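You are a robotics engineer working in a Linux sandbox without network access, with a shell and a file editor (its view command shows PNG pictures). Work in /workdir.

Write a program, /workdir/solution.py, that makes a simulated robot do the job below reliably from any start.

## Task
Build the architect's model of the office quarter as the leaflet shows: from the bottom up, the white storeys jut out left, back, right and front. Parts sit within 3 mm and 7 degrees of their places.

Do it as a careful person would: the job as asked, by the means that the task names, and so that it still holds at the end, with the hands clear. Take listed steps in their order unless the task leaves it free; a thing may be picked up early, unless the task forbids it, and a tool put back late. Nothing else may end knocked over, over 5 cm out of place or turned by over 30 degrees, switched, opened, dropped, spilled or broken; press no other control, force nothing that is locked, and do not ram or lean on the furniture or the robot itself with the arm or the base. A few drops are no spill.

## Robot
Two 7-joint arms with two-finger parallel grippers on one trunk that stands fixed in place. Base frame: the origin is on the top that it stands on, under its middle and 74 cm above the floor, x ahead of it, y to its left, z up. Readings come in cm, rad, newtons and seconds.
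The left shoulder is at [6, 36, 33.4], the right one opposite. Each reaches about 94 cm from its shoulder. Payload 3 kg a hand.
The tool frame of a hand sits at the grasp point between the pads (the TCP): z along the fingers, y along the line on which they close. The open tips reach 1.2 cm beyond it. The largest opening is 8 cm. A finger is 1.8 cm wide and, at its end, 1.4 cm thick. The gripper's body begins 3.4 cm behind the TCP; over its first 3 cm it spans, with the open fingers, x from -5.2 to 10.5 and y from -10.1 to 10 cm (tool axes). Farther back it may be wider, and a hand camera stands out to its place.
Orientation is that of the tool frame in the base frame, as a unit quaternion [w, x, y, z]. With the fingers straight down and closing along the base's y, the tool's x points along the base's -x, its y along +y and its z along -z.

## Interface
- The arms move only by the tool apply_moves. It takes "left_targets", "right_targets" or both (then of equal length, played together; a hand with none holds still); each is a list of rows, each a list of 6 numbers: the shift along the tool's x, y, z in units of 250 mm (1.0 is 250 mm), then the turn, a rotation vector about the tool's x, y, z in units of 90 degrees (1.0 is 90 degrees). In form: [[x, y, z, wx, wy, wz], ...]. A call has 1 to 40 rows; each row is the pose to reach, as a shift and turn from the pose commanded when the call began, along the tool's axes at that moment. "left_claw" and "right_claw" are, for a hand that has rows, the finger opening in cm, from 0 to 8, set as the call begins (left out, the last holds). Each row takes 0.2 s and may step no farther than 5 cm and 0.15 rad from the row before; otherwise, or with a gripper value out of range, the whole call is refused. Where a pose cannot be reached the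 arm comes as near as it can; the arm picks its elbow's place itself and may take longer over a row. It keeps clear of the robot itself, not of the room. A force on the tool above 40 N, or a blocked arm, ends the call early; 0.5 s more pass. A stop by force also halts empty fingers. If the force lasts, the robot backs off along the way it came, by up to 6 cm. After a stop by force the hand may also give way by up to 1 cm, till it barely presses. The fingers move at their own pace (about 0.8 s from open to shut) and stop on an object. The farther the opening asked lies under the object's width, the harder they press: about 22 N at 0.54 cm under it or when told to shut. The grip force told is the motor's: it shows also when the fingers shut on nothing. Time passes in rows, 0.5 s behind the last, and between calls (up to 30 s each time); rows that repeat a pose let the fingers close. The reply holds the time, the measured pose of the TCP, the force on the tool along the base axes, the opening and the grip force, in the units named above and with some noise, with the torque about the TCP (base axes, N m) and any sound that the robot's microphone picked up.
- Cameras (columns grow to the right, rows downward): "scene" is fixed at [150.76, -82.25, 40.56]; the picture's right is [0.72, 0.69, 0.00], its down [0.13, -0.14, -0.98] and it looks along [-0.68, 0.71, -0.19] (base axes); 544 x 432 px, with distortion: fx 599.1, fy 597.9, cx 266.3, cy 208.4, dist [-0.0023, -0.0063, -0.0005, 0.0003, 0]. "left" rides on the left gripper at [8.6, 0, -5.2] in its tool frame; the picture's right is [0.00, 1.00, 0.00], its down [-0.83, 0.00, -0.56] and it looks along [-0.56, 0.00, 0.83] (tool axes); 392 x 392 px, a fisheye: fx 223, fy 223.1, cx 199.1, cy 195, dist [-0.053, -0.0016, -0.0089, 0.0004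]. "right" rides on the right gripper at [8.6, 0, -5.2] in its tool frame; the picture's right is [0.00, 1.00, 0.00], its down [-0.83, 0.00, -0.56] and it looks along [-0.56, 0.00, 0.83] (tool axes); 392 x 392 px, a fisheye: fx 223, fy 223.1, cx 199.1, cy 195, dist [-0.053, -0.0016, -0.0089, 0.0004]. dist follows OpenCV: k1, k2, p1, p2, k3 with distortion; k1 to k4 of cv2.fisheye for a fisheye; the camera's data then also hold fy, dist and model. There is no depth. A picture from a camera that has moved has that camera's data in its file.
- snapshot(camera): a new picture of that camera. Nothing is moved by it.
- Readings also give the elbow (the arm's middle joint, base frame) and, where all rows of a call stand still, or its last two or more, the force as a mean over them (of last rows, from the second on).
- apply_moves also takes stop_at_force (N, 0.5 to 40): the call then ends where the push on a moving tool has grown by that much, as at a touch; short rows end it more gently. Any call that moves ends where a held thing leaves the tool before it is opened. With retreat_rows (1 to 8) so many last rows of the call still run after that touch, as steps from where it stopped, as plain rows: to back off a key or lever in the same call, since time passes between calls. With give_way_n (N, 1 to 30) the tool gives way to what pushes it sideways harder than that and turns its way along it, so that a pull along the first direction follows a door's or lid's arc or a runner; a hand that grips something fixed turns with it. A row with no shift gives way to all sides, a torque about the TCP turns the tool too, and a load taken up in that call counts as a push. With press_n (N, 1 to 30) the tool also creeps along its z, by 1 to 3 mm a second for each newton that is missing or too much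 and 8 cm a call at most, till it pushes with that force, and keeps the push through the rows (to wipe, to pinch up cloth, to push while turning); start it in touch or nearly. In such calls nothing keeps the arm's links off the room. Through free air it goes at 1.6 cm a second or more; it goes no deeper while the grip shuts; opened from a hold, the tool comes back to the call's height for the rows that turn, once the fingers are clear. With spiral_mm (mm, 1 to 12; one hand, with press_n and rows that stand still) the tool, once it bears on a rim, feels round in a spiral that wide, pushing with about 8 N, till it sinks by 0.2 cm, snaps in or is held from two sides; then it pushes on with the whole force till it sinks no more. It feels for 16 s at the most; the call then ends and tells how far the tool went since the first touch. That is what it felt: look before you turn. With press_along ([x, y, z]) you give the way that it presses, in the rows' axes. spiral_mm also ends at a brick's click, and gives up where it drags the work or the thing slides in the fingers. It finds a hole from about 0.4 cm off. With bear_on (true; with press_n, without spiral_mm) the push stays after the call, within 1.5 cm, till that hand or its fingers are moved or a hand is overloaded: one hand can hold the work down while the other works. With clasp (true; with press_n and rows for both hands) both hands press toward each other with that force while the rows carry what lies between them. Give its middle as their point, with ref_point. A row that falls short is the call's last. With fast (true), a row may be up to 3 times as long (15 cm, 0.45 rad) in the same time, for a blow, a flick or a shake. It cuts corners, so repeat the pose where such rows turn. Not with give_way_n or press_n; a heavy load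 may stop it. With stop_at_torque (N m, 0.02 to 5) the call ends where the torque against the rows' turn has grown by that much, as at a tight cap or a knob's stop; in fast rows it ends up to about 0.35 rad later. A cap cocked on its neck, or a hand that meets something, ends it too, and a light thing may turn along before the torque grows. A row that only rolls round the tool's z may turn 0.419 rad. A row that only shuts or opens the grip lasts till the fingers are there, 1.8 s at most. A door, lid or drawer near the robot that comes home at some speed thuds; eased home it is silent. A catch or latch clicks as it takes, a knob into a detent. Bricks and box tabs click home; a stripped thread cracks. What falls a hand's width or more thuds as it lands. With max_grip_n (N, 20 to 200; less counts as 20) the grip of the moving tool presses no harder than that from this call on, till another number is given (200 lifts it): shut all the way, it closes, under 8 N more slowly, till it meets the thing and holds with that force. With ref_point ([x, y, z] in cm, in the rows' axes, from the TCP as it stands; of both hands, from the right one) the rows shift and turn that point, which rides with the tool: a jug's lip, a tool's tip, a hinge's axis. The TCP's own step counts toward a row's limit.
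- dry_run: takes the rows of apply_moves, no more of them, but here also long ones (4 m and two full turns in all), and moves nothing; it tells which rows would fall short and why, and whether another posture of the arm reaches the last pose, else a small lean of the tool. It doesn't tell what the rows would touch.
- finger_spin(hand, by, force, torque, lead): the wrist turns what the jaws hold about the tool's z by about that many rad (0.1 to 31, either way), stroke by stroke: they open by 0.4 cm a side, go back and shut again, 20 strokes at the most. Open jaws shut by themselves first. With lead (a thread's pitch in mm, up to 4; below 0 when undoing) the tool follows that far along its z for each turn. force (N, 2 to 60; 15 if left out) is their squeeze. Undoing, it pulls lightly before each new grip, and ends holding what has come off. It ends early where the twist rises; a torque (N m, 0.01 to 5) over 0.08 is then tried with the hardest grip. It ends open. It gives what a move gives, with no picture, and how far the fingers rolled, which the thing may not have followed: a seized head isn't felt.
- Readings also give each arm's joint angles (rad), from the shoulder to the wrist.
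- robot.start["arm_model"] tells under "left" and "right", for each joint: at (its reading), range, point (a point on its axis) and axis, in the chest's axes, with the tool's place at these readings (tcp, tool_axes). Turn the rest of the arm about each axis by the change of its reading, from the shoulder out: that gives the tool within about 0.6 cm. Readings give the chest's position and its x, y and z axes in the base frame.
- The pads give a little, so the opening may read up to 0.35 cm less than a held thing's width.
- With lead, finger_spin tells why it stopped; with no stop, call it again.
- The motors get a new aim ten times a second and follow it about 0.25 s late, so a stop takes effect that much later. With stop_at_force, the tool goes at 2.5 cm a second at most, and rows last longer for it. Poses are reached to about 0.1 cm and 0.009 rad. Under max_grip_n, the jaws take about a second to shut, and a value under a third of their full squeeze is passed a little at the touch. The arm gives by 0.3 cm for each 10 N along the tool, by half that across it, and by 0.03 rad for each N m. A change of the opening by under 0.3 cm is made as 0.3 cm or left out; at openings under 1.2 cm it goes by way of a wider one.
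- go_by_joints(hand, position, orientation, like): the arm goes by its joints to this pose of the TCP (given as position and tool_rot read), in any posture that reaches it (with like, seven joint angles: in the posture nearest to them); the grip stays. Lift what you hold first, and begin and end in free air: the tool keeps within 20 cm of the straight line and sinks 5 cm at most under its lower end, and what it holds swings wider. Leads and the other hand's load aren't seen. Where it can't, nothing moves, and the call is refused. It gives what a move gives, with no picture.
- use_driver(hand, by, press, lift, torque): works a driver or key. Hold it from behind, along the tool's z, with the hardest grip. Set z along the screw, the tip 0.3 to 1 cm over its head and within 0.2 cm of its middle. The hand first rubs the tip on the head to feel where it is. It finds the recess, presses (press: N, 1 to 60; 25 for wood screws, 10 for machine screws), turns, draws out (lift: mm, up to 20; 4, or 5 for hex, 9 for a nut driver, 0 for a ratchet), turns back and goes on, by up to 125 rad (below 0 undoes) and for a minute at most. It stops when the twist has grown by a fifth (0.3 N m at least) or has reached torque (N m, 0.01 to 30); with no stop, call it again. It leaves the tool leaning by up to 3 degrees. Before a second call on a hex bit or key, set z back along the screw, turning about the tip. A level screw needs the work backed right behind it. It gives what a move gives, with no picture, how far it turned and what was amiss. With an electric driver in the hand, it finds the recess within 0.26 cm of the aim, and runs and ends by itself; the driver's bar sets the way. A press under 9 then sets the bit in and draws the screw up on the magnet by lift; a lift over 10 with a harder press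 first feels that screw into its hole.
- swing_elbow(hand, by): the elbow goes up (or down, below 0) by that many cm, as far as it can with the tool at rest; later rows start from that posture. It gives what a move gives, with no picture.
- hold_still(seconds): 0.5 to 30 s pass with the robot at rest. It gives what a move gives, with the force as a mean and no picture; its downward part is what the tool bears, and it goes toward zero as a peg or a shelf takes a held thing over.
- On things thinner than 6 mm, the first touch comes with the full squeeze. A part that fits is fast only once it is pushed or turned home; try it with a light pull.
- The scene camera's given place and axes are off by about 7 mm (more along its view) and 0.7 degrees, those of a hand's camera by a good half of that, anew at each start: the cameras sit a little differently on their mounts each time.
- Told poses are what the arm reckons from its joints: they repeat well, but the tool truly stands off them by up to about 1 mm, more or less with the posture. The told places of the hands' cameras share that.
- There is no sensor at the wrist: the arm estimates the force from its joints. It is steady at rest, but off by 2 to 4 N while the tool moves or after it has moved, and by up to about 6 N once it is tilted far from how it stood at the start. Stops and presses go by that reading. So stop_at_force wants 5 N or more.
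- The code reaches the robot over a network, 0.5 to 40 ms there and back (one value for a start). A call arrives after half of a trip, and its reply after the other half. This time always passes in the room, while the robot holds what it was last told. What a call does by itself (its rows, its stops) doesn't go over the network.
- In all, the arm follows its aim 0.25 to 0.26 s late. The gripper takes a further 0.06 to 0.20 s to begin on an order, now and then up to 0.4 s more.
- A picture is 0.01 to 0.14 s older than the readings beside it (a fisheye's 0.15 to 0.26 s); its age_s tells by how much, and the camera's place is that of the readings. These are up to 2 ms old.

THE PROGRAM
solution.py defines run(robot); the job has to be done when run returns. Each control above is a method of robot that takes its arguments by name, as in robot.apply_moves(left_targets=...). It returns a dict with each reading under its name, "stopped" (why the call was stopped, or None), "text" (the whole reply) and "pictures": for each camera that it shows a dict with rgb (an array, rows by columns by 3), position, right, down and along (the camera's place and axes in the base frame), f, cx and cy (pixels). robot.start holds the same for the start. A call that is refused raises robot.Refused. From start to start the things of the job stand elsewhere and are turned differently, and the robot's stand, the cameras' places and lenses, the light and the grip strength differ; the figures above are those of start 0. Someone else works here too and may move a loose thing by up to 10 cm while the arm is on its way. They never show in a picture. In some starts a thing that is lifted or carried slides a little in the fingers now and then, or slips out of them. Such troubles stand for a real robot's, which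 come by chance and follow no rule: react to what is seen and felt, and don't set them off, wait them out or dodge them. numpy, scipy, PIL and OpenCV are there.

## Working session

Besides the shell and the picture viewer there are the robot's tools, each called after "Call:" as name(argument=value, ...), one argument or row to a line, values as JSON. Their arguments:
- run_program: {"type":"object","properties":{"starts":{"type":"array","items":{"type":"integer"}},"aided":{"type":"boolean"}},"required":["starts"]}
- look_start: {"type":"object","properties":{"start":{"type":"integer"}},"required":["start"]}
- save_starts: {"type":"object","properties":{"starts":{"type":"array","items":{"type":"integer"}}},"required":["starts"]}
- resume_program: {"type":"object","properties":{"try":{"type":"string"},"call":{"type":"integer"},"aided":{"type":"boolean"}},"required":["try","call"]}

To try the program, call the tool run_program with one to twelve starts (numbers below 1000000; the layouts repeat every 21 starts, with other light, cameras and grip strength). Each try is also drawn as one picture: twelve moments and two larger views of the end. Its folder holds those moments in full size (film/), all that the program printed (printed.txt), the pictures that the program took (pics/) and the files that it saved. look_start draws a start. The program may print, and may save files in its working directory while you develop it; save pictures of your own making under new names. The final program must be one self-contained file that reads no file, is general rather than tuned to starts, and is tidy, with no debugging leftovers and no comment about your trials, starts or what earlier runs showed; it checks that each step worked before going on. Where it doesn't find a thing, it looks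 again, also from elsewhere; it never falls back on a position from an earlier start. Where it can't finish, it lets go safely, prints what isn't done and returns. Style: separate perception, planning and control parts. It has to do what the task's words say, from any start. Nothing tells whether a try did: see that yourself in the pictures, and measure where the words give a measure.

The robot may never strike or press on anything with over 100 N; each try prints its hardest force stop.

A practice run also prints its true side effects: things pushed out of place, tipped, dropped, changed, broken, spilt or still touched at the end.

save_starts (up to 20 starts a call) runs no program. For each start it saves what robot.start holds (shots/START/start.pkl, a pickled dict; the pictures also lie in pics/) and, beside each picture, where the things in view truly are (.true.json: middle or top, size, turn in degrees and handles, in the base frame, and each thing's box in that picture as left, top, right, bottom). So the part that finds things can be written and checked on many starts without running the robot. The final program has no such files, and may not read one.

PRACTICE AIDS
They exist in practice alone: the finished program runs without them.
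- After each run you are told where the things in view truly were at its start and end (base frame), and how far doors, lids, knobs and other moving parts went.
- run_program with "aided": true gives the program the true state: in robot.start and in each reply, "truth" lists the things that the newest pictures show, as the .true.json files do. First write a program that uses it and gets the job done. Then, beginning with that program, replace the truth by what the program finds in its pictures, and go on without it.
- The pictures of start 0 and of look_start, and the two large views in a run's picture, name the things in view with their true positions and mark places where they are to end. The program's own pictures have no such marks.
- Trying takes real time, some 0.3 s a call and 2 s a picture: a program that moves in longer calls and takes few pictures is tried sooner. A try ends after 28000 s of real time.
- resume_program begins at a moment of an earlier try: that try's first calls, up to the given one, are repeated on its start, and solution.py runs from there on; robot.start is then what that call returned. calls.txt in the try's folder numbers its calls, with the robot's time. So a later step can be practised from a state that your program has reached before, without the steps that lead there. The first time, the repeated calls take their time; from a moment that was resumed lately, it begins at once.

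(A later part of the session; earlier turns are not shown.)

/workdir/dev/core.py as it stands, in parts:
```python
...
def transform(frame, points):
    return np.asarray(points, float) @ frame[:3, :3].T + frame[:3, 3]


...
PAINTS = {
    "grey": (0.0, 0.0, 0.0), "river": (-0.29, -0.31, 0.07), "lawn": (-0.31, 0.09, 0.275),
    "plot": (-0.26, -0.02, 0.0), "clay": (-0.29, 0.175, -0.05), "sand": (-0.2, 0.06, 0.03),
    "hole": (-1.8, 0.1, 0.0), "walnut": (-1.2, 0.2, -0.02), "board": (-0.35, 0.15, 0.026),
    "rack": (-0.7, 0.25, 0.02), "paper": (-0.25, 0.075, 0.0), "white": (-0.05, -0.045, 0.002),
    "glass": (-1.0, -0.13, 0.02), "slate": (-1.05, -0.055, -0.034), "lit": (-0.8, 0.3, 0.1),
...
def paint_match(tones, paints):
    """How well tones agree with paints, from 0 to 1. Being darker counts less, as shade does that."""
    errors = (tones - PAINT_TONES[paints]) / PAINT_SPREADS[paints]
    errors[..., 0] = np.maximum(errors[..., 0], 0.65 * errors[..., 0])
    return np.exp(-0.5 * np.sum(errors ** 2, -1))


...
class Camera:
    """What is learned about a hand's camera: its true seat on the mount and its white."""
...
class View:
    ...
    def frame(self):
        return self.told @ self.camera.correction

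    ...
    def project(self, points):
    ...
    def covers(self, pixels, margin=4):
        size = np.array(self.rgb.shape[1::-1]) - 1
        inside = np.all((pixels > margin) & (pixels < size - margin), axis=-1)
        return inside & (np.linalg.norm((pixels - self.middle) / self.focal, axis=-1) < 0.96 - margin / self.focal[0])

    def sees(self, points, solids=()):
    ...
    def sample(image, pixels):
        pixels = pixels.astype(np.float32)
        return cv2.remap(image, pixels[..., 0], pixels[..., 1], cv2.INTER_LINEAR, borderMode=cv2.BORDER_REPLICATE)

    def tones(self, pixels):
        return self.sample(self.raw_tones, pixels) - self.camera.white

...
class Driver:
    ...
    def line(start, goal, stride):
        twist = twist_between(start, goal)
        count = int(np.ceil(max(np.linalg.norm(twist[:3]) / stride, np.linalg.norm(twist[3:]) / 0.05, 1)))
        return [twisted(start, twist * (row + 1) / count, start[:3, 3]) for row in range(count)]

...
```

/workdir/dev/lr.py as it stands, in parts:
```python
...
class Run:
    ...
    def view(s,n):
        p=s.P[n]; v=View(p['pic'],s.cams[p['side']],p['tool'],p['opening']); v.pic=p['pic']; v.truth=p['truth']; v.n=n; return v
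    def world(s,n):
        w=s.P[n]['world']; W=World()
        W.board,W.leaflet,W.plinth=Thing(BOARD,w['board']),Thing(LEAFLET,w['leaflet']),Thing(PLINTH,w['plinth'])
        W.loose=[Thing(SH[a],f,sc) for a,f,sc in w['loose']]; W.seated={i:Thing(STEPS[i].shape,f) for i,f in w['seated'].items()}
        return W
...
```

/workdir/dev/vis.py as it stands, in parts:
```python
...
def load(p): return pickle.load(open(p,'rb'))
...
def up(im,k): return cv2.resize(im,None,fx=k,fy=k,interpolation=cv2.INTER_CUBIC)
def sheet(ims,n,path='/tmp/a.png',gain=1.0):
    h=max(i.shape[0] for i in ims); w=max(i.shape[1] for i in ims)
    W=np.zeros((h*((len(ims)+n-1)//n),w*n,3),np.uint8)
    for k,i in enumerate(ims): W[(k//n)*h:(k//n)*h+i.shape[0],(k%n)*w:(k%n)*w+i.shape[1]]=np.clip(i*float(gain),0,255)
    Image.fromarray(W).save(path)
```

```bash
cd /workdir; sed -n 1,420p src/3_perception.py
```

```text
# ======================================================================================
# Perception
# ======================================================================================

# The hand camera as built, in the tool frame; its columns are right, down and along.
CAMERA_MOUNT = pose((8.6, 0, -5.2), turn(EY, -34.25) @ turn(EZ, 90))
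EDGE_DIRECTIONS = 8
FOCAL_LENGTH = 223
SURE, LIKELY, DOUBTFUL = 0.45, 0.36, 0.22
TONE_AXES = np.array([[1 / 3, 1 / 3, 1 / 3], [0.5, 0, -0.5], [-0.5, 1, -0.5]], np.float32)
PAINT_TONES = np.array(list(PAINTS.values()), np.float32)
PAINT_SPREADS = np.c_[np.full(len(PAINTS), 0.5),
                      0.07 + 0.15 * np.hypot(PAINT_TONES[:, 1], PAINT_TONES[:, 2]),
                      0.022 + 0.15 * np.hypot(PAINT_TONES[:, 1], PAINT_TONES[:, 2])].astype(np.float32)
PAINT_SPREADS[PAINT_INDEX["mirror"]] *= 1.6


def colour_tones(rgb):
    """Brightness, warmth and greenness on a log scale, where a change of light is only a shift."""
    return np.log(np.asarray(rgb, np.float32) + 8) @ TONE_AXES.T


def paint_match(tones, paints):
    """How well tones agree with paints, from 0 to 1. Being darker counts less, as shade does that."""
    errors = (tones - PAINT_TONES[paints]) / PAINT_SPREADS[paints]
    errors[..., 0] = np.maximum(errors[..., 0], 0.65 * errors[..., 0])
    return np.exp(-0.5 * np.sum(errors ** 2, -1))


def finger_solids(opening, margin=0.0):
    """The two fingers in the tool frame, each as pad, slanted shank and root."""
    solids = []
    for side in (-1, 1):
        def layer(z, inner, outer, half):
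            return [(x * (half + margin), side * (opening / 2 + y), z)
                    for x in (-1, 1) for y in (inner, outer + margin)]
        solids.append(Solid(layer(1.22 + margin, 0, 1.42, 0.9) + layer(-0.6 - margin, 0, 1.5, 0.92)))
        solids.append(Solid(layer(-0.5, 0.9 - margin, 1.5, 0.95) + layer(-2.2, 1.3 - margin, 2.62, 1.05)))
        solids.append(Solid(layer(-2.1, 1.0 - margin, 2.62, 1.05) + layer(-3.5, 1.0 - margin, 2.62, 1.05)))
    return solids


class Camera:
    """What is learned about a hand's camera: its true seat on the mount and its white."""

    def __init__(self):
        self.correction = np.eye(4)
        self.white = None

    def take_white(self, plinth, views):
        """Takes the plinth's grey as the colour that the paints are told against."""
        spots = transform(plinth, PLINTH.spot_points[PLINTH.spot_paints == PAINT_INDEX["grey"]])
        views = [view for view in views if view.camera is self]
        tones = [view.sample(view.raw_tones, view.project(spots)[None])[0][view.sees(spots)] for view in views]
        self.white = np.median(np.vstack(tones), axis=0)
        for view in views:
            view.paint_maps.clear()


class View:
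    """One picture of a hand camera, with its lens and the hand's own outline."""

    def __init__(self, picture, camera, tool, opening):
        self.camera, self.tool = camera, tool
        self.rgb = cv2.GaussianBlur(picture["rgb"].astype(np.float32), (0, 0), 0.6)
        self.raw_tones = colour_tones(cv2.GaussianBlur(self.rgb, (0, 0), 0.5))
        self.focal = np.array([picture["f"], picture["fy"]])
        self.middle = np.array([picture["cx"], picture["cy"]])
        self.distortion = np.asarray(picture["dist"], float)
        axes = Rotation.from_matrix(np.c_[picture["right"], picture["down"], picture["along"]]).as_matrix()
        self.told = pose(tool[:3, 3], axes @ CAMERA_MOUNT[:3, :3].T) @ CAMERA_MOUNT
        own = finger_solids(opening, 0.12) + [Solid.box((-2.6, -10.3, -10), (2.6, 10.3, -3.25))]
        self.blockers = [solid.placed(tool) for solid in own]
        self.paint_maps = {}
        if camera.white is None:
            pixels = self.raw_tones[40:250, 60:330].reshape(-1, 3)
            camera.white = np.median(pixels[pixels[:, 0] > np.percentile(pixels[:, 0], 80)], axis=0)

    @property
    def frame(self):
        return self.told @ self.camera.correction

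    @property
    def eye(self):
        return self.frame[:3, 3]

    def project(self, points):
        frame = self.frame
        local = (points - frame[:3, 3]) @ frame[:3, :3]
        off_axis = np.hypot(local[..., 0], local[..., 1]) + 1e-9
        angle = np.arctan2(off_axis, local[..., 2]).clip(0, 1.3)
        square, k = angle * angle, self.distortion
        bent = angle * (1 + square * (k[0] + square * (k[1] + square * (k[2] + square * k[3]))))
        return self.middle + self.focal * local[..., :2] * (bent / off_axis)[..., None]

    def covers(self, pixels, margin=4):
        size = np.array(self.rgb.shape[1::-1]) - 1
        inside = np.all((pixels > margin) & (pixels < size - margin), axis=-1)
        return inside & (np.linalg.norm((pixels - self.middle) / self.focal, axis=-1) < 0.96 - margin / self.focal[0])

    def sees(self, points, solids=()):
        seen = self.covers(self.project(points))
        if seen.any():
            eye, middle = self.eye, points.mean(0)
            spread, ray = np.linalg.norm(points - middle, axis=1).max(), middle - eye
            solids = [*self.blockers, *solids]
            offsets = np.array([solid.centre for solid in solids]) - eye
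            aside = np.linalg.norm(offsets - np.clip(offsets @ ray / (ray @ ray), 0, 1)[:, None] * ray, axis=1)
            for solid, gap in zip(solids, aside):
                if gap < solid.radius + spread:
                    seen &= ~solid.hides(eye, points)
        return seen

    @staticmethod
    def sample(image, pixels):
        pixels = pixels.astype(np.float32)
        return cv2.remap(image, pixels[..., 0], pixels[..., 1], cv2.INTER_LINEAR, borderMode=cv2.BORDER_REPLICATE)

    def tones(self, pixels):
        return self.sample(self.raw_tones, pixels) - self.camera.white

    def edge_field(self):
        """Edge clarity per pixel, and the cosine and sine of twice the edge normal's angle."""
        dx, dy = (cv2.Sobel(self.rgb, -1, *order, ksize=1) for order in ((1, 0), (0, 1)))
        xx, yy, xy = (dx * dx).sum(2), (dy * dy).sum(2), (dx * dy).sum(2)
        square = (xx + yy) / (0.03 * self.rgb.sum(2) + 5) ** 2
        return square / (square + 1), (xx - yy) / (xx + yy + 1e-6), 2 * xy / (xx + yy + 1e-6)

    @cached_property
    def edge_maps(self):
        """How clear an edge lies near each pixel, for each of several directions."""
        clarity, cosine, sine = self.edge_field()
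        maps = [clarity * (cosine * np.cos(angle) + sine * np.sin(angle)).clip(0) ** 2
                for angle in np.arange(EDGE_DIRECTIONS, dtype=np.float32) * 2 * np.pi / EDGE_DIRECTIONS]
        return np.array([255 * cv2.GaussianBlur(cv2.dilate(m, np.ones((2, 2))), (0, 0), 1.0) for m in maps], np.uint8)

    def paint_map(self, paint):
        if paint not in self.paint_maps:
            self.paint_maps[paint] = (255 * np.sqrt(paint_match(self.raw_tones - self.camera.white, paint))).astype(np.uint8)
        return self.paint_maps[paint]

    def novelty(self, things):
        """A weight for each pixel, which is low where one of the known things is seen."""
        weights = np.ones(self.rgb.shape[:2], np.float32)
        for thing in things:
            pixels = self.project(transform(thing.frame, thing.shape.skin))
            pixels = np.rint(pixels[self.covers(pixels, -40)]).astype(np.int32)
            if len(pixels) > 2:
                cv2.fillConvexPoly(weights, cv2.convexHull(pixels), 0.35)
        return cv2.erode(weights, np.ones((3, 3)))

    def seed_map(self, shape, known):
        """High where the shape's paint is ringed by edges of all directions, and no known thing accounts for it."""
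        blur, novelty = 5 * shape.solids[0].radius, self.novelty(known)
        clarity, cosine, sine = self.edge_field()
        clarity, cosine, sine = (cv2.GaussianBlur(clarity * part, (0, 0), blur) for part in (1, cosine, sine))
        paint = cv2.GaussianBlur(novelty * (self.paint_map(shape.main_paint) / np.float32(255)) ** 2, (0, 0), blur / 2)
        return paint * np.sqrt((clarity - np.hypot(cosine, sine) - 0.02).clip(0))


def outline_samples(shape, eye):
    """Samples along the outlines of a shape's rounded solids, as seen from an eye in its frame."""
    rows = []
    for corners, paint, weight in shape.outlines:
        middle = corners.mean(0)
        ahead = unit(middle - eye)
        basis = rotation_onto(EZ, ahead)
        local = (corners - eye) @ basis
        flat = (local[:, :2] / local[:, 2:] * np.linalg.norm(middle - eye)).astype(np.float32)
        loop = cv2.convexHull(flat, returnPoints=False)[:, 0]
        loop = np.r_[loop, loop[0]]
        arc = np.r_[0, np.cumsum(np.linalg.norm(np.diff(flat[loop], axis=0), axis=1))]
        count = max(6, int(arc[-1] / shape.spacing))
        at = (np.arange(count) + 0.5) * arc[-1] / count
        points, before, after = (np.stack([np.interp((at + step) % arc[-1], arc, corners[loop, axis])
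                                           for axis in range(3)], 1) for step in (0, -0.06, 0.06))
        tangents = unit(after - before)
        inward = unit(np.cross(tangents, points - eye))
        inward *= 2 * np.sum(inward * (middle - points), 1, keepdims=True)
        free = ~shape.buried(points - 0.06 * unit(inward), 0.0)
        paints = np.tile([paint, UNKNOWN_PAINT], (count, 1))
        rows.append([column[free] for column in
                     (points, tangents, np.stack([inward, inward], 1), paints, np.full(count, weight))])
    return rows


def edge_samples(shape, eye):
    """Points, tangents, face vectors, paints and weights of the edges that face an eye in the shape's frame.

    Edges count less where they are foreshortened, crowded by the next one or alike on both sides.
    """
    facing = np.einsum("nfk,nk->nf", shape.edge_normals, eye - shape.edge_points) > 0
    paints = np.where(facing, shape.edge_paints, UNKNOWN_PAINT)
    shown = facing.any(1)
    rows = [[column[shown] for column in
             (shape.edge_points, shape.edge_tangents, shape.edge_across, paints, shape.edge_weights)]]
    columns = [np.concatenate(column) for column in zip(*rows, *outline_samples(shape, eye))]
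    lifted = columns[0] + 0.05 * unit(eye - columns[0])
    clear = ~np.any([solid.hides(eye, lifted) for solid in shape.solids], axis=0)
    points, tangents, across, paints, weights = (column[clear] for column in columns)
    scale = FOCAL_LENGTH / np.linalg.norm(points - eye, axis=1)
    aside = np.cross(tangents, unit(points - eye))
    widths = np.abs(np.einsum("nfk,nk->nf", across, unit(aside))) * scale[:, None]
    weights = weights * np.clip(np.linalg.norm(aside, axis=1) * scale * shape.spacing / 2.5, 0, 1)
    weights *= np.clip(np.where(paints != UNKNOWN_PAINT, widths, 9).min(1) / 2 - 0.4, 0.15, 1)
    weights *= np.where(paints[:, 0] == paints[:, 1], 0.3, 1)
    return points, tangents, across, paints, weights


def spot_weights(shape, eye):
    """How squarely each painted spot faces an eye in the shape's frame."""
    facing = np.sum(shape.spot_normals * unit(eye - shape.spot_points), 1).clip(0)
    return facing * ~np.any([solid.hides(eye, shape.spot_points) for solid in shape.solids], axis=0)


# Edge samples matched in a picture: pixels per cm across the edge, how far off the edge was found
# (pixels), how clear it was (0 to 1) and how much the sample counts.
Matches = namedtuple("Matches", "points gradients offsets clarity weights")


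def match_edges(shape, frame, view, solids, reach):
    """Looks across each visible edge of the shape, up to reach pixels, for the picture's edge."""
    points, tangents, across, paints, weights = edge_samples(shape, transform(inverse(frame), view.eye))
    points = transform(frame, points)
    seen = view.sees(points, solids) if len(points) else np.zeros(0, bool)
    if seen.sum() < 3:
        return None
    points, paints, weights = points[seen], paints[seen], weights[seen]
    tangents, across = tangents[seen] @ frame[:3, :3].T, across[seen] @ frame[:3, :3].T
    pixels = view.project(points)
    jacobian = (view.project(points[:, None] + 0.01 * np.eye(3)) - pixels[:, None]) / 0.01
    run = unit(np.einsum("nk,nkp->np", tangents, jacobian))
    normal = run[:, ::-1] * [1, -1]
    gradients = np.einsum("nkp,np->nk", jacobian, normal)
    widths = np.einsum("nfk,nk->nf", across, gradients)
    known = paints != UNKNOWN_PAINT

    steps = np.arange(-reach - 2, reach + 3)
    line = pixels[:, None] + steps[:, None] * normal[:, None]
    profile = sum(view.sample(view.rgb, line + shift * run[:, None]) for shift in (-1.0, 0.0, 1.0)) / 3
    slope = np.linalg.norm(profile[:, 2:] - profile[:, :-2], axis=2)
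    contrast = slope / (0.03 * profile[:, 1:-1].sum(2) + 5)
    before, here, after = slope[:, :-2], slope[:, 1:-1], slope[:, 2:]
    clarity = (contrast ** 2 / (contrast ** 2 + 1))[:, 1:-1] * ((here >= before) & (here > after))
    tones = view.tones(line)
    for face in range(2):
        beside = np.where((widths[:, face] > 0)[:, None, None], tones[:, 4:], tones[:, :-4])
        beyond = np.where((widths[:, face] > 0)[:, None, None], tones[:, :-4], tones[:, 4:])
        inner, outer = (paint_match(side, paints[:, face, None]) for side in (beside, beyond))
        agreement = (0.15 + 0.85 * np.sqrt(inner)) * np.clip(1 + inner - outer, 0.3, 1)
        clarity = clarity * np.where(known[:, face, None], agreement, 1) ** (1 / known.sum(1))[:, None]
    best = np.argmax(clarity * np.exp(-0.5 * (steps[2:-2] / (0.6 * reach)) ** 2), axis=1)
    rows = np.arange(len(best))
    before, here, after = before[rows, best], here[rows, best], after[rows, best]
    offsets = steps[2:-2][best] + np.clip(0.5 * (after - before) / (2 * here - before - after + 1e-6), -0.5, 0.5)
    return Matches(points, gradients, offsets, clarity[rows, best], weights)


def twist_rows(matches, centre):
    return np.c_[matches.gradients, np.cross(matches.points - centre, matches.gradients)]


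def robust_weights(matches, residuals, scale):
    return matches.weights * matches.clarity / (1 + (residuals / scale) ** 2) ** 2 / (2 * scale) ** 2


def belief(shift, spin, axes=np.eye(3)):
    """The information matrix of a pose known to shift (cm) and spin (degrees), each per axis or for all."""
    basis = np.kron(np.eye(2), axes)
    spreads = np.r_[np.broadcast_to(shift, 3), np.radians(np.broadcast_to(spin, 3))]
    return basis @ np.diag(spreads ** -2.0) @ basis.T


Fit = namedtuple("Fit", "frame score edges colour seen information")


def judge(shape, frame, views, solids):
    """How much of the shape's edges and paints the views show at this pose, and how much they could."""
    found = possible = painted = spots = 0.0
    for view in views:
        matches = match_edges(shape, frame, view, solids, 2)
        if matches is None:
            continue
        found += np.sum(matches.weights * matches.clarity * np.exp(-0.5 * (matches.offsets / 0.9) ** 2))
        possible += matches.weights.sum()
        points = transform(frame, shape.spot_points)
        facing = spot_weights(shape, transform(inverse(frame), view.eye)) * view.sees(points, solids)
        painted += facing @ paint_match(view.tones(view.project(points)[None])[0], shape.spot_paints) ** 0.5
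        spots += facing.sum()
    edges, colour = found / (possible + 2), (painted + 0.3) / (spots + 0.5)
    return Fit(frame, edges * np.sqrt(colour), edges, colour, possible, None)


def fit(shape, frame, views, solids, prior, reaches=(6, 4, 3, 2, 2), expected=None):
    """Moves a shape's pose onto the edges in the views, held by a prior about the expected pose."""
    expected = frame if expected is None else expected
    information = prior
    for reach in reaches:
        found = [m for m in (match_edges(shape, frame, view, solids, reach) for view in views) if m is not None]
        if not found:
            break
        matches = Matches(*(np.concatenate(column) for column in zip(*found)))
        centre = transform(frame, shape.centre)
        rows, pull = twist_rows(matches, centre), twist_between(frame, expected, shape.centre)
        twist = np.zeros(6)
        for scale in np.geomspace(reach, reach / 3.5, 4):
            weighted = rows.T * robust_weights(matches, matches.offsets - rows @ twist, scale)
            information = weighted @ rows + prior
            twist = np.linalg.solve(information, weighted @ matches.offsets + prior @ pull)
        frame = twisted(frame, twist, centre)
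    return judge(shape, frame, views, solids)._replace(information=information)


def best_of(fits):
    """The fit with the highest score, or None if there is none."""
    return max(filter(None, fits), key=lambda result: result.score, default=None)


def calibrate(plinth, views, solids):
    """Finds each camera's seat on its mount, and the plinth's pose, from views of the plinth.

    Each view may stand off by a little on its own, as the arm's told poses do.
    """
    cameras = list(dict.fromkeys(view.camera for view in views))
    size = 6 + 6 * len(cameras) + 3 * len(views)
    prior = np.diag(np.r_[np.diag(belief((5, 5, 0.1), (0.1, 0.1, 10))),
                          np.tile(np.diag(belief(0.4, 0.5)), len(cameras)), np.full(3 * len(views), 0.04 ** -2)])
    total = np.zeros(size)
    for reach in (9, 7, 5, 3, 2, 2):
        found = []
        for index, view in enumerate(views):
            matches = match_edges(PLINTH, shifted(plinth, total[size - 3 * (index + 1):][:3]), view, solids, reach)
            if matches is None:
                continue
            rows = np.zeros((len(matches.points), size))
            rows[:, :6] = twist_rows(matches, plinth[:3, 3])
            first = 6 + 6 * cameras.index(view.camera)
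            rows[:, first:first + 6] = -twist_rows(matches, view.eye) @ np.kron(np.eye(2), view.frame[:3, :3])
            rows[:, size - 3 * (index + 1):][:, :3] = matches.gradients
            found.append((*matches, rows))
        *columns, rows = (np.concatenate(column) for column in zip(*found))
        matches, step = Matches(*columns), np.zeros(size)
        for scale in np.geomspace(reach, reach / 3.5, 4):
            weighted = rows.T * robust_weights(matches, matches.offsets - rows @ step, scale)
            step = np.linalg.solve(weighted @ rows + prior, weighted @ matches.offsets - prior @ total)
        total += step
        plinth = twisted(plinth, step[:6], plinth[:3, 3])
        for index, camera in enumerate(cameras):
            camera.correction = camera.correction @ twisted(np.eye(4), step[6 + 6 * index:][:6], np.zeros(3))
    return plinth


def draw(weights, count):
    """Indices of count samples, spread over the weights."""
    total = np.cumsum(weights + 1e-9)
    return np.searchsorted(total, (np.arange(count) + 0.5) / count * total[-1])


@lru_cache(maxsize=1000)
def template(shape, direction):
    """A fixed number of edge points, tangents, spots and paints, as seen from a direction in the shape's frame."""
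    eye = shape.anchor + unit(direction) * (20 + shape.radius)
    points, tangents, _, _, weights = edge_samples(shape, eye)
    edges, spots = draw(weights, 48 + 4 * int(shape.radius)), draw(spot_weights(shape, eye), 16 + 2 * int(shape.radius))
    return points[edges] - shape.anchor, tangents[edges], shape.spot_points[spots] - shape.anchor, shape.spot_paints[spots]


def rate_poses(shape, rotations, anchors, views):
    """Rough scores, by rotation and anchor place, of the shape in the views. The places lie close together."""
    middle = anchors.mean(0)
    edges = colour = 0.0
    for view in views:
        directions = np.rint(4 * unit(view.eye - middle) @ rotations).astype(int)
        points, tangents, spots, paints = map(np.array, zip(*(template(shape, tuple(d)) for d in directions.tolist())))
        points, tangents, spots = (vectors @ rotations.transpose(0, 2, 1) for vectors in (points, tangents, spots))
        pixels = view.project(middle + points)
        run = view.project(middle + points + 0.05 * tangents) - pixels
        layers = np.rint(np.arctan2(-run[..., 0], run[..., 1]) / np.pi * EDGE_DIRECTIONS).astype(int) % EDGE_DIRECTIONS
        height, width = view.rgb.shape[:2]
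        shifts = np.rint(view.project(anchors) - view.project(middle)).astype(int) @ [1, width]

        def mean_of(maps, layers, pixels):
            shown = view.covers(pixels, 10)
            index = np.where(shown, layers * height * width + np.rint(pixels).astype(int) @ [1, width], 0)
            values = maps.take(index[..., None] + shifts, mode="clip").astype(np.float32)
            return np.einsum("rm,rmn->rn", (shown / (shown.sum(1, keepdims=True) + 5) / 255).astype(np.float32), values)

        used, paint_layers = np.unique(paints, return_inverse=True)
        edges = edges + mean_of(view.edge_maps, layers, pixels)
        colour = colour + mean_of(np.array([view.paint_map(paint) for paint in used]),
                                  paint_layers.reshape(paints.shape), view.project(middle + spots))
    return edges * colour / len(views) ** 2


def best_poses(shape, rotations, middles, reach, step, views):
    """For each rotation the best score and anchor place, out of squares of places about the middles."""
    squares = [grid(middle, reach, step) for middle in middles]
    scores, places = np.hstack([rate_poses(shape, rotations, square, views) for square in squares]), np.vstack(squares)
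    lowest = (rotations[:, 2] @ (shape.corners - shape.anchor).T).min(1)
    scores *= lowest[:, None] + places[:, 2] > -0.6
    return scores.max(1), places[scores.argmax(1)]


def anchored(shape, anchor, rotation):
    return pose(anchor - rotation @ shape.anchor, rotation)


@lru_cache(maxsize=None)
def rest_rotations(shape):
    """Rotations in which a part may lie about: on any face or, if it is round, with its axis any way."""
    step = np.degrees(0.6 / shape.radius)
    if shape.is_round:
        step *= 1 if shape.is_peg else 2
        return np.vstack([yaws(step / max(np.sin(np.radians(lean)), 0.01)) @ turn(EX, lean)
                          for lean in np.arange(0, 181, 15 if shape.is_peg else 30)])
    faces = [np.eye(3), turn(EX, 180), turn(EX, 90), turn(EY, 90), turn(EY, -90)][:4 if shape.symmetry < 4 else 3]
    return np.vstack([yaws(step, end=360 / (shape.symmetry if index < 2 else 1)) @ face for index, face in enumerate(faces)])


def lookalikes(shape, frame):
```

```bash
cd /workdir/dev; cat > t_x.py <<'EOF'
from lr import *
from PIL import Image
# rectify the leaflet from close views of good runs
ims=[]
for d in ('019_start95','019_start93'):
    r=Run(d); W=r.world(40)
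    X,Z=np.meshgrid(np.arange(-23,23,0.04),np.arange(31,-1.5,-0.04))
    pts=transform(W.leaflet.frame,np.c_[X.ravel(),np.zeros(X.size),Z.ravel()])
    best=np.zeros(X.size); out=np.zeros((X.size,3))
    for n in range(26):
        v=r.view(n); px=v.project(pts); ok=v.covers(px,8)
        ray=v.eye-pts; dist=np.linalg.norm(ray,axis=1); facing=(ray@(-W.leaflet.frame[:3,1]))/dist
        q=ok*facing/dist
        s=v.sample(v.rgb,px.reshape(X.shape+(2,))).reshape(-1,3)
        m=q>best; out[m]=s[m]; best[m]=q[m]
    im=out.reshape(X.shape+(3,)).clip(0,255).astype(np.uint8).copy()
    for x in range(-20,21,5): cv2.putText(im,str(x),(int((x+23)/0.04)-5,im.shape[0]-4),0,.45,(255,0,0)); cv2.line(im,(int((x+23)/0.04),im.shape[0]-30),(int((x+23)/0.04),im.shape[0]-18),(255,0,0))
    for z in range(0,31,5): cv2.putText(im,str(z),(2,int((31-z)/0.04)+4),0,.45,(255,0,0)); cv2.line(im,(24,int((31-z)/0.04)),(40,int((31-z)/0.04)),(255,0,0))
    ims.append(im)
Image.fromarray(np.vstack(ims)).save('/tmp/a.png')
EOF
python3 t_x.py
```

```text
(no output)
```

View /tmp/a.png

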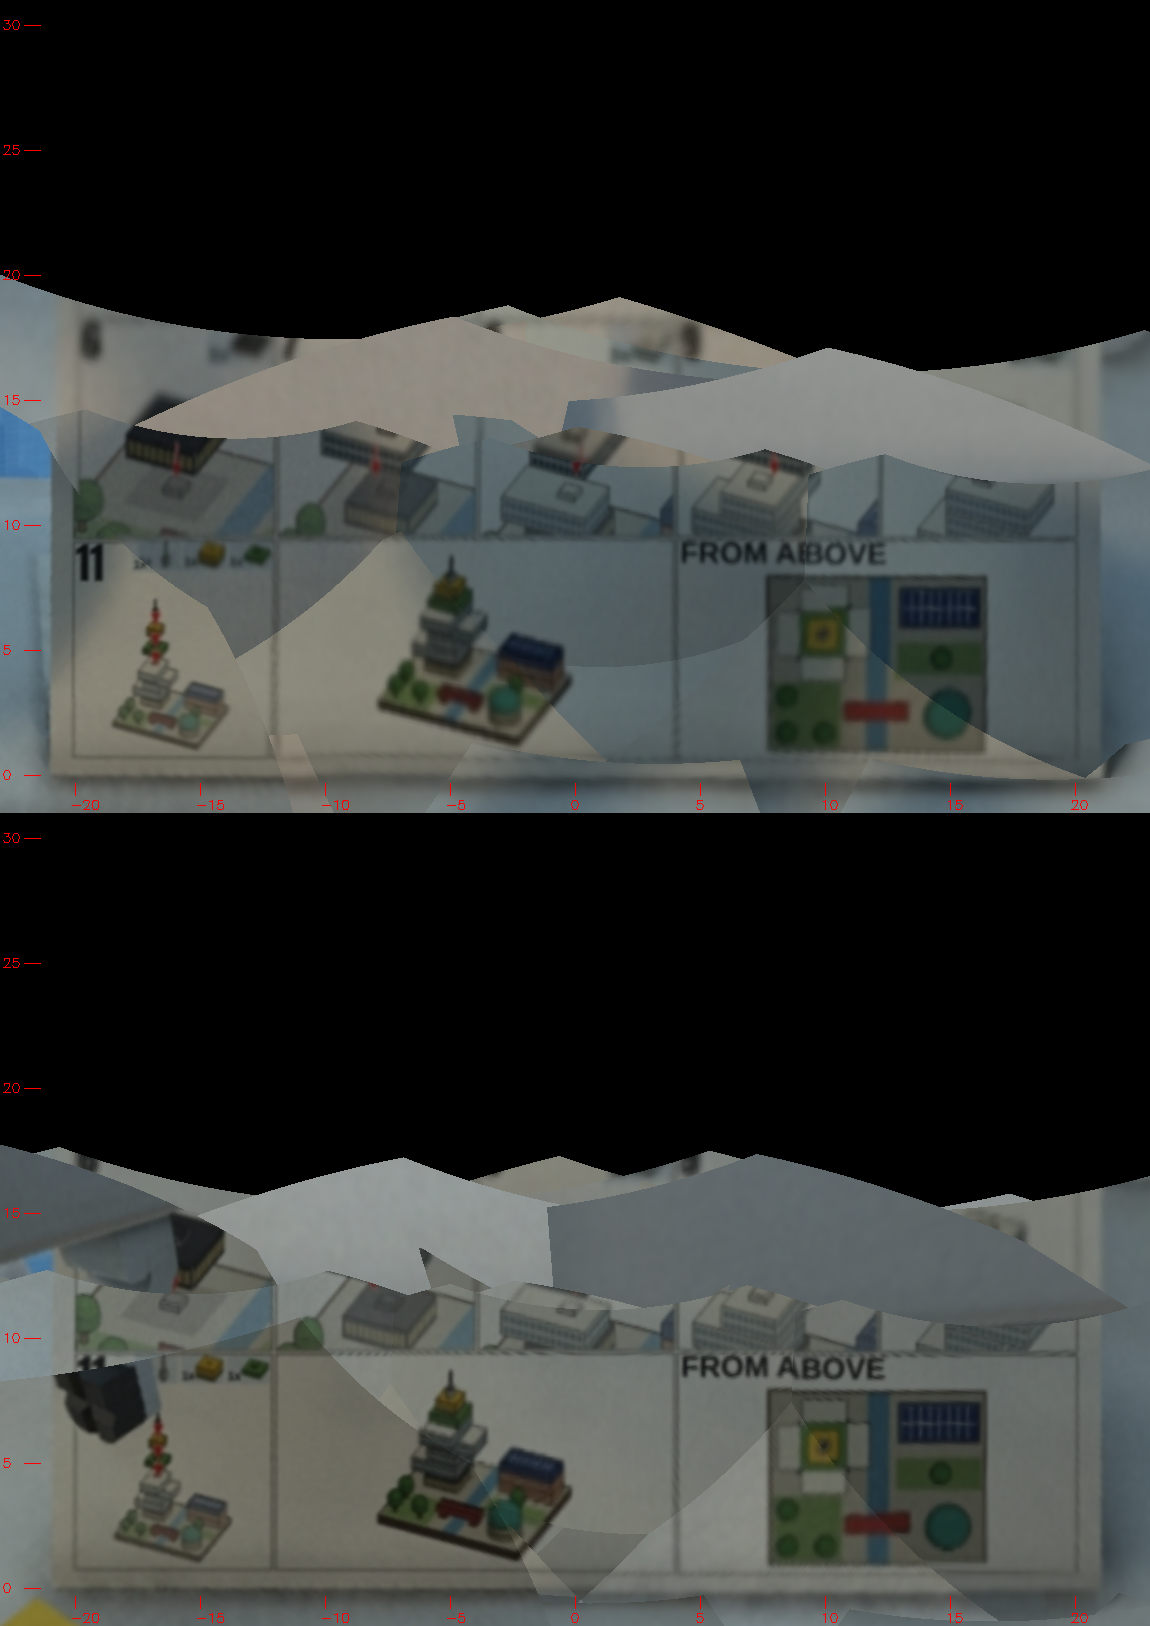

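```bash
cd /workdir/dev; cat > t_x.py <<'EOF'
from lr import *
np.set_printoptions(precision=2,suppress=True,linewidth=200)
S=dict(wing=(14.5,6.6),wing2=(13.5,6.6),dome=(14.9,2.4),bridge=(12.0,2.55),lawn=(9.2,2.3),tree=(8.5,3.1),lawn2=(13.6,4.6),lawn3=(15.7,4.6),river=(12.1,5.0),river2=(12.1,7),top=(9.9,5.7),
 mroof=(-1.8,4.9),mdome=(-2.8,3.0),mbridge=(-4.6,3.0),mtree=(-6.6,3.6),mgarden=(-4.9,7.0),mtop=(-4.9,7.8),mlobby=(-5.2,4.5),lobby=(-15.9,13.9),lobby2=(-7.3,11.2),paper=(2,6),paper2=(-10,7),paper3=(18,5),paper4=(6,4))
T={k:[] for k in S}
for d in sorted(glob.glob('/workdir/runs/01[79]_*')):
    if d.endswith('84'): continue
    fs=sorted(glob.glob(d+'/v*.pkl'))
    r=Run.__new__(Run); r.P=[pickle.load(open(f,'rb')) for f in fs[:41]]; r.cams={'left':Camera(),'right':Camera()}
    for k,(c,w) in r.P[40]['cams'].items(): r.cams[k].correction,r.cams[k].white=c,w
    W=r.world(40)
    pts=transform(W.leaflet.frame,[(x,0,z) for x,z in S.values()])
    for n in (0,1):
        v=r.view(n); ok=v.sees(pts); t=v.tones(v.project(pts)[None])[0]
        for k,o,tt in zip(S,ok,t):
            if o: T[k].append(tt)
for k,t in T.items():
    t=np.array(t); m=np.array([np.mean(np.sqrt(paint_match(t.copy(),p))) for p in range(len(PAINTS))]); o=np.argsort(-m)[:3]
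    print(k,len(t),np.median(t,0),t.std(0),[(list(PAINTS)[i],round(float(m[i]),2)) for i in o])
EOF
python3 t_x.py
```

```text
wing 42 [-1.1  -0.13 -0.08] [0.13 0.04 0.01] [('wire', 0.63), ('navy', 0.49), ('slate', 0.46)]
wing2 42 [-1.09 -0.12 -0.07] [0.13 0.04 0.01] [('wire', 0.65), ('slate', 0.54), ('navy', 0.46)]
dome 42 [-1.03 -0.16  0.3 ] [0.14 0.06 0.03] [('teal', 0.77), ('green', 0.28), ('lawn', 0.22)]
bridge 42 [-1.12  0.2  -0.23] [0.17 0.05 0.03] [('red', 0.29), ('orange', 0.28), ('clay', 0.04)]
lawn 42 [-0.95  0.16  0.28] [0.15 0.04 0.01] [('lawn', 0.74), ('green', 0.56), ('yellow', 0.28)]
tree 42 [-1.23  0.15  0.35] [0.16 0.05 0.02] [('green', 0.78), ('leaf', 0.45), ('lawn', 0.43)]
lawn2 42 [-0.91  0.16  0.25] [0.14 0.04 0.02] [('lawn', 0.73), ('green', 0.44), ('yellow', 0.28)]
lawn3 42 [-0.9   0.16  0.23] [0.14 0.03 0.03] [('lawn', 0.68), ('green', 0.37), ('lit', 0.27)]
river 42 [-0.84 -0.13  0.06] [0.15 0.06 0.01] [('glass', 0.67), ('river', 0.49), ('mirror', 0.39)]
river2 42 [-0.86 -0.14  0.06] [0.13 0.05 0.01] [('glass', 0.69), ('river', 0.52), ('mirror', 0.37)]
top 42 [-0.95  0.43  0.24] [0.15 0.04 0.02] [('yellow', 0.76), ('lit', 0.26), ('lawn', 0.1)]
mroof 42 [-1.05 -0.07 -0.07] [0.12 0.04 0.01] [('slate', 0.67), ('wire', 0.55), ('mirror', 0.38)]
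mdome 42 [-0.91 -0.09  0.26] [0.11 0.04 0.02] [('teal', 0.55), ('lawn', 0.42), ('green', 0.33)]
mbridge 42 [-1.08  0.11 -0.08] [0.15 0.04 0.02] [('clay', 0.55), ('walnut', 0.48), ('mirror', 0.36)]
mtree 42 [-0.98  0.15  0.26] [0.13 0.04 0.02] [('lawn', 0.72), ('green', 0.46), ('yellow', 0.24)]
mgarden 42 [-1.07  0.27  0.22] [0.12 0.03 0.02] [('lit', 0.48), ('yellow', 0.42), ('lawn', 0.33)]
mtop 42 [-0.61  0.18  0.06] [0.12 0.03 0.01] [('board', 0.8), ('rack', 0.77), ('plan', 0.67)]
mlobby 42 [-1.01  0.05  0.03] [0.12 0.03 0.01] [('mirror', 0.89), ('pane', 0.72), ('plan', 0.7)]
lobby 19 [-1.22  0.02 -0.02] [0.11 0.03 0.01] [('mirror', 0.79), ('slate', 0.76), ('steel', 0.62)]
lobby2 42 [-0.73  0.05 -0.  ] [0.11 0.03 0.01] [('mirror', 0.96), ('pane', 0.86), ('paper', 0.83)]
paper 42 [-0.12  0.07 -0.  ] [0.1  0.02 0.01] [('paper', 0.94), ('mirror', 0.92), ('pane', 0.74)]
paper2 42 [-0.16  0.07 -0.  ] [0.12 0.04 0.01] [('mirror', 0.92), ('paper', 0.92), ('grey', 0.78)]
paper3 42 [-0.16  0.07 -0.  ] [0.12 0.03 0.01] [('paper', 0.92), ('mirror', 0.92), ('grey', 0.75)]
paper4 42 [-0.16  0.06 -0.  ] [0.14 0.04 0.01] [('mirror', 0.92), ('paper', 0.92), ('grey', 0.77)]
```

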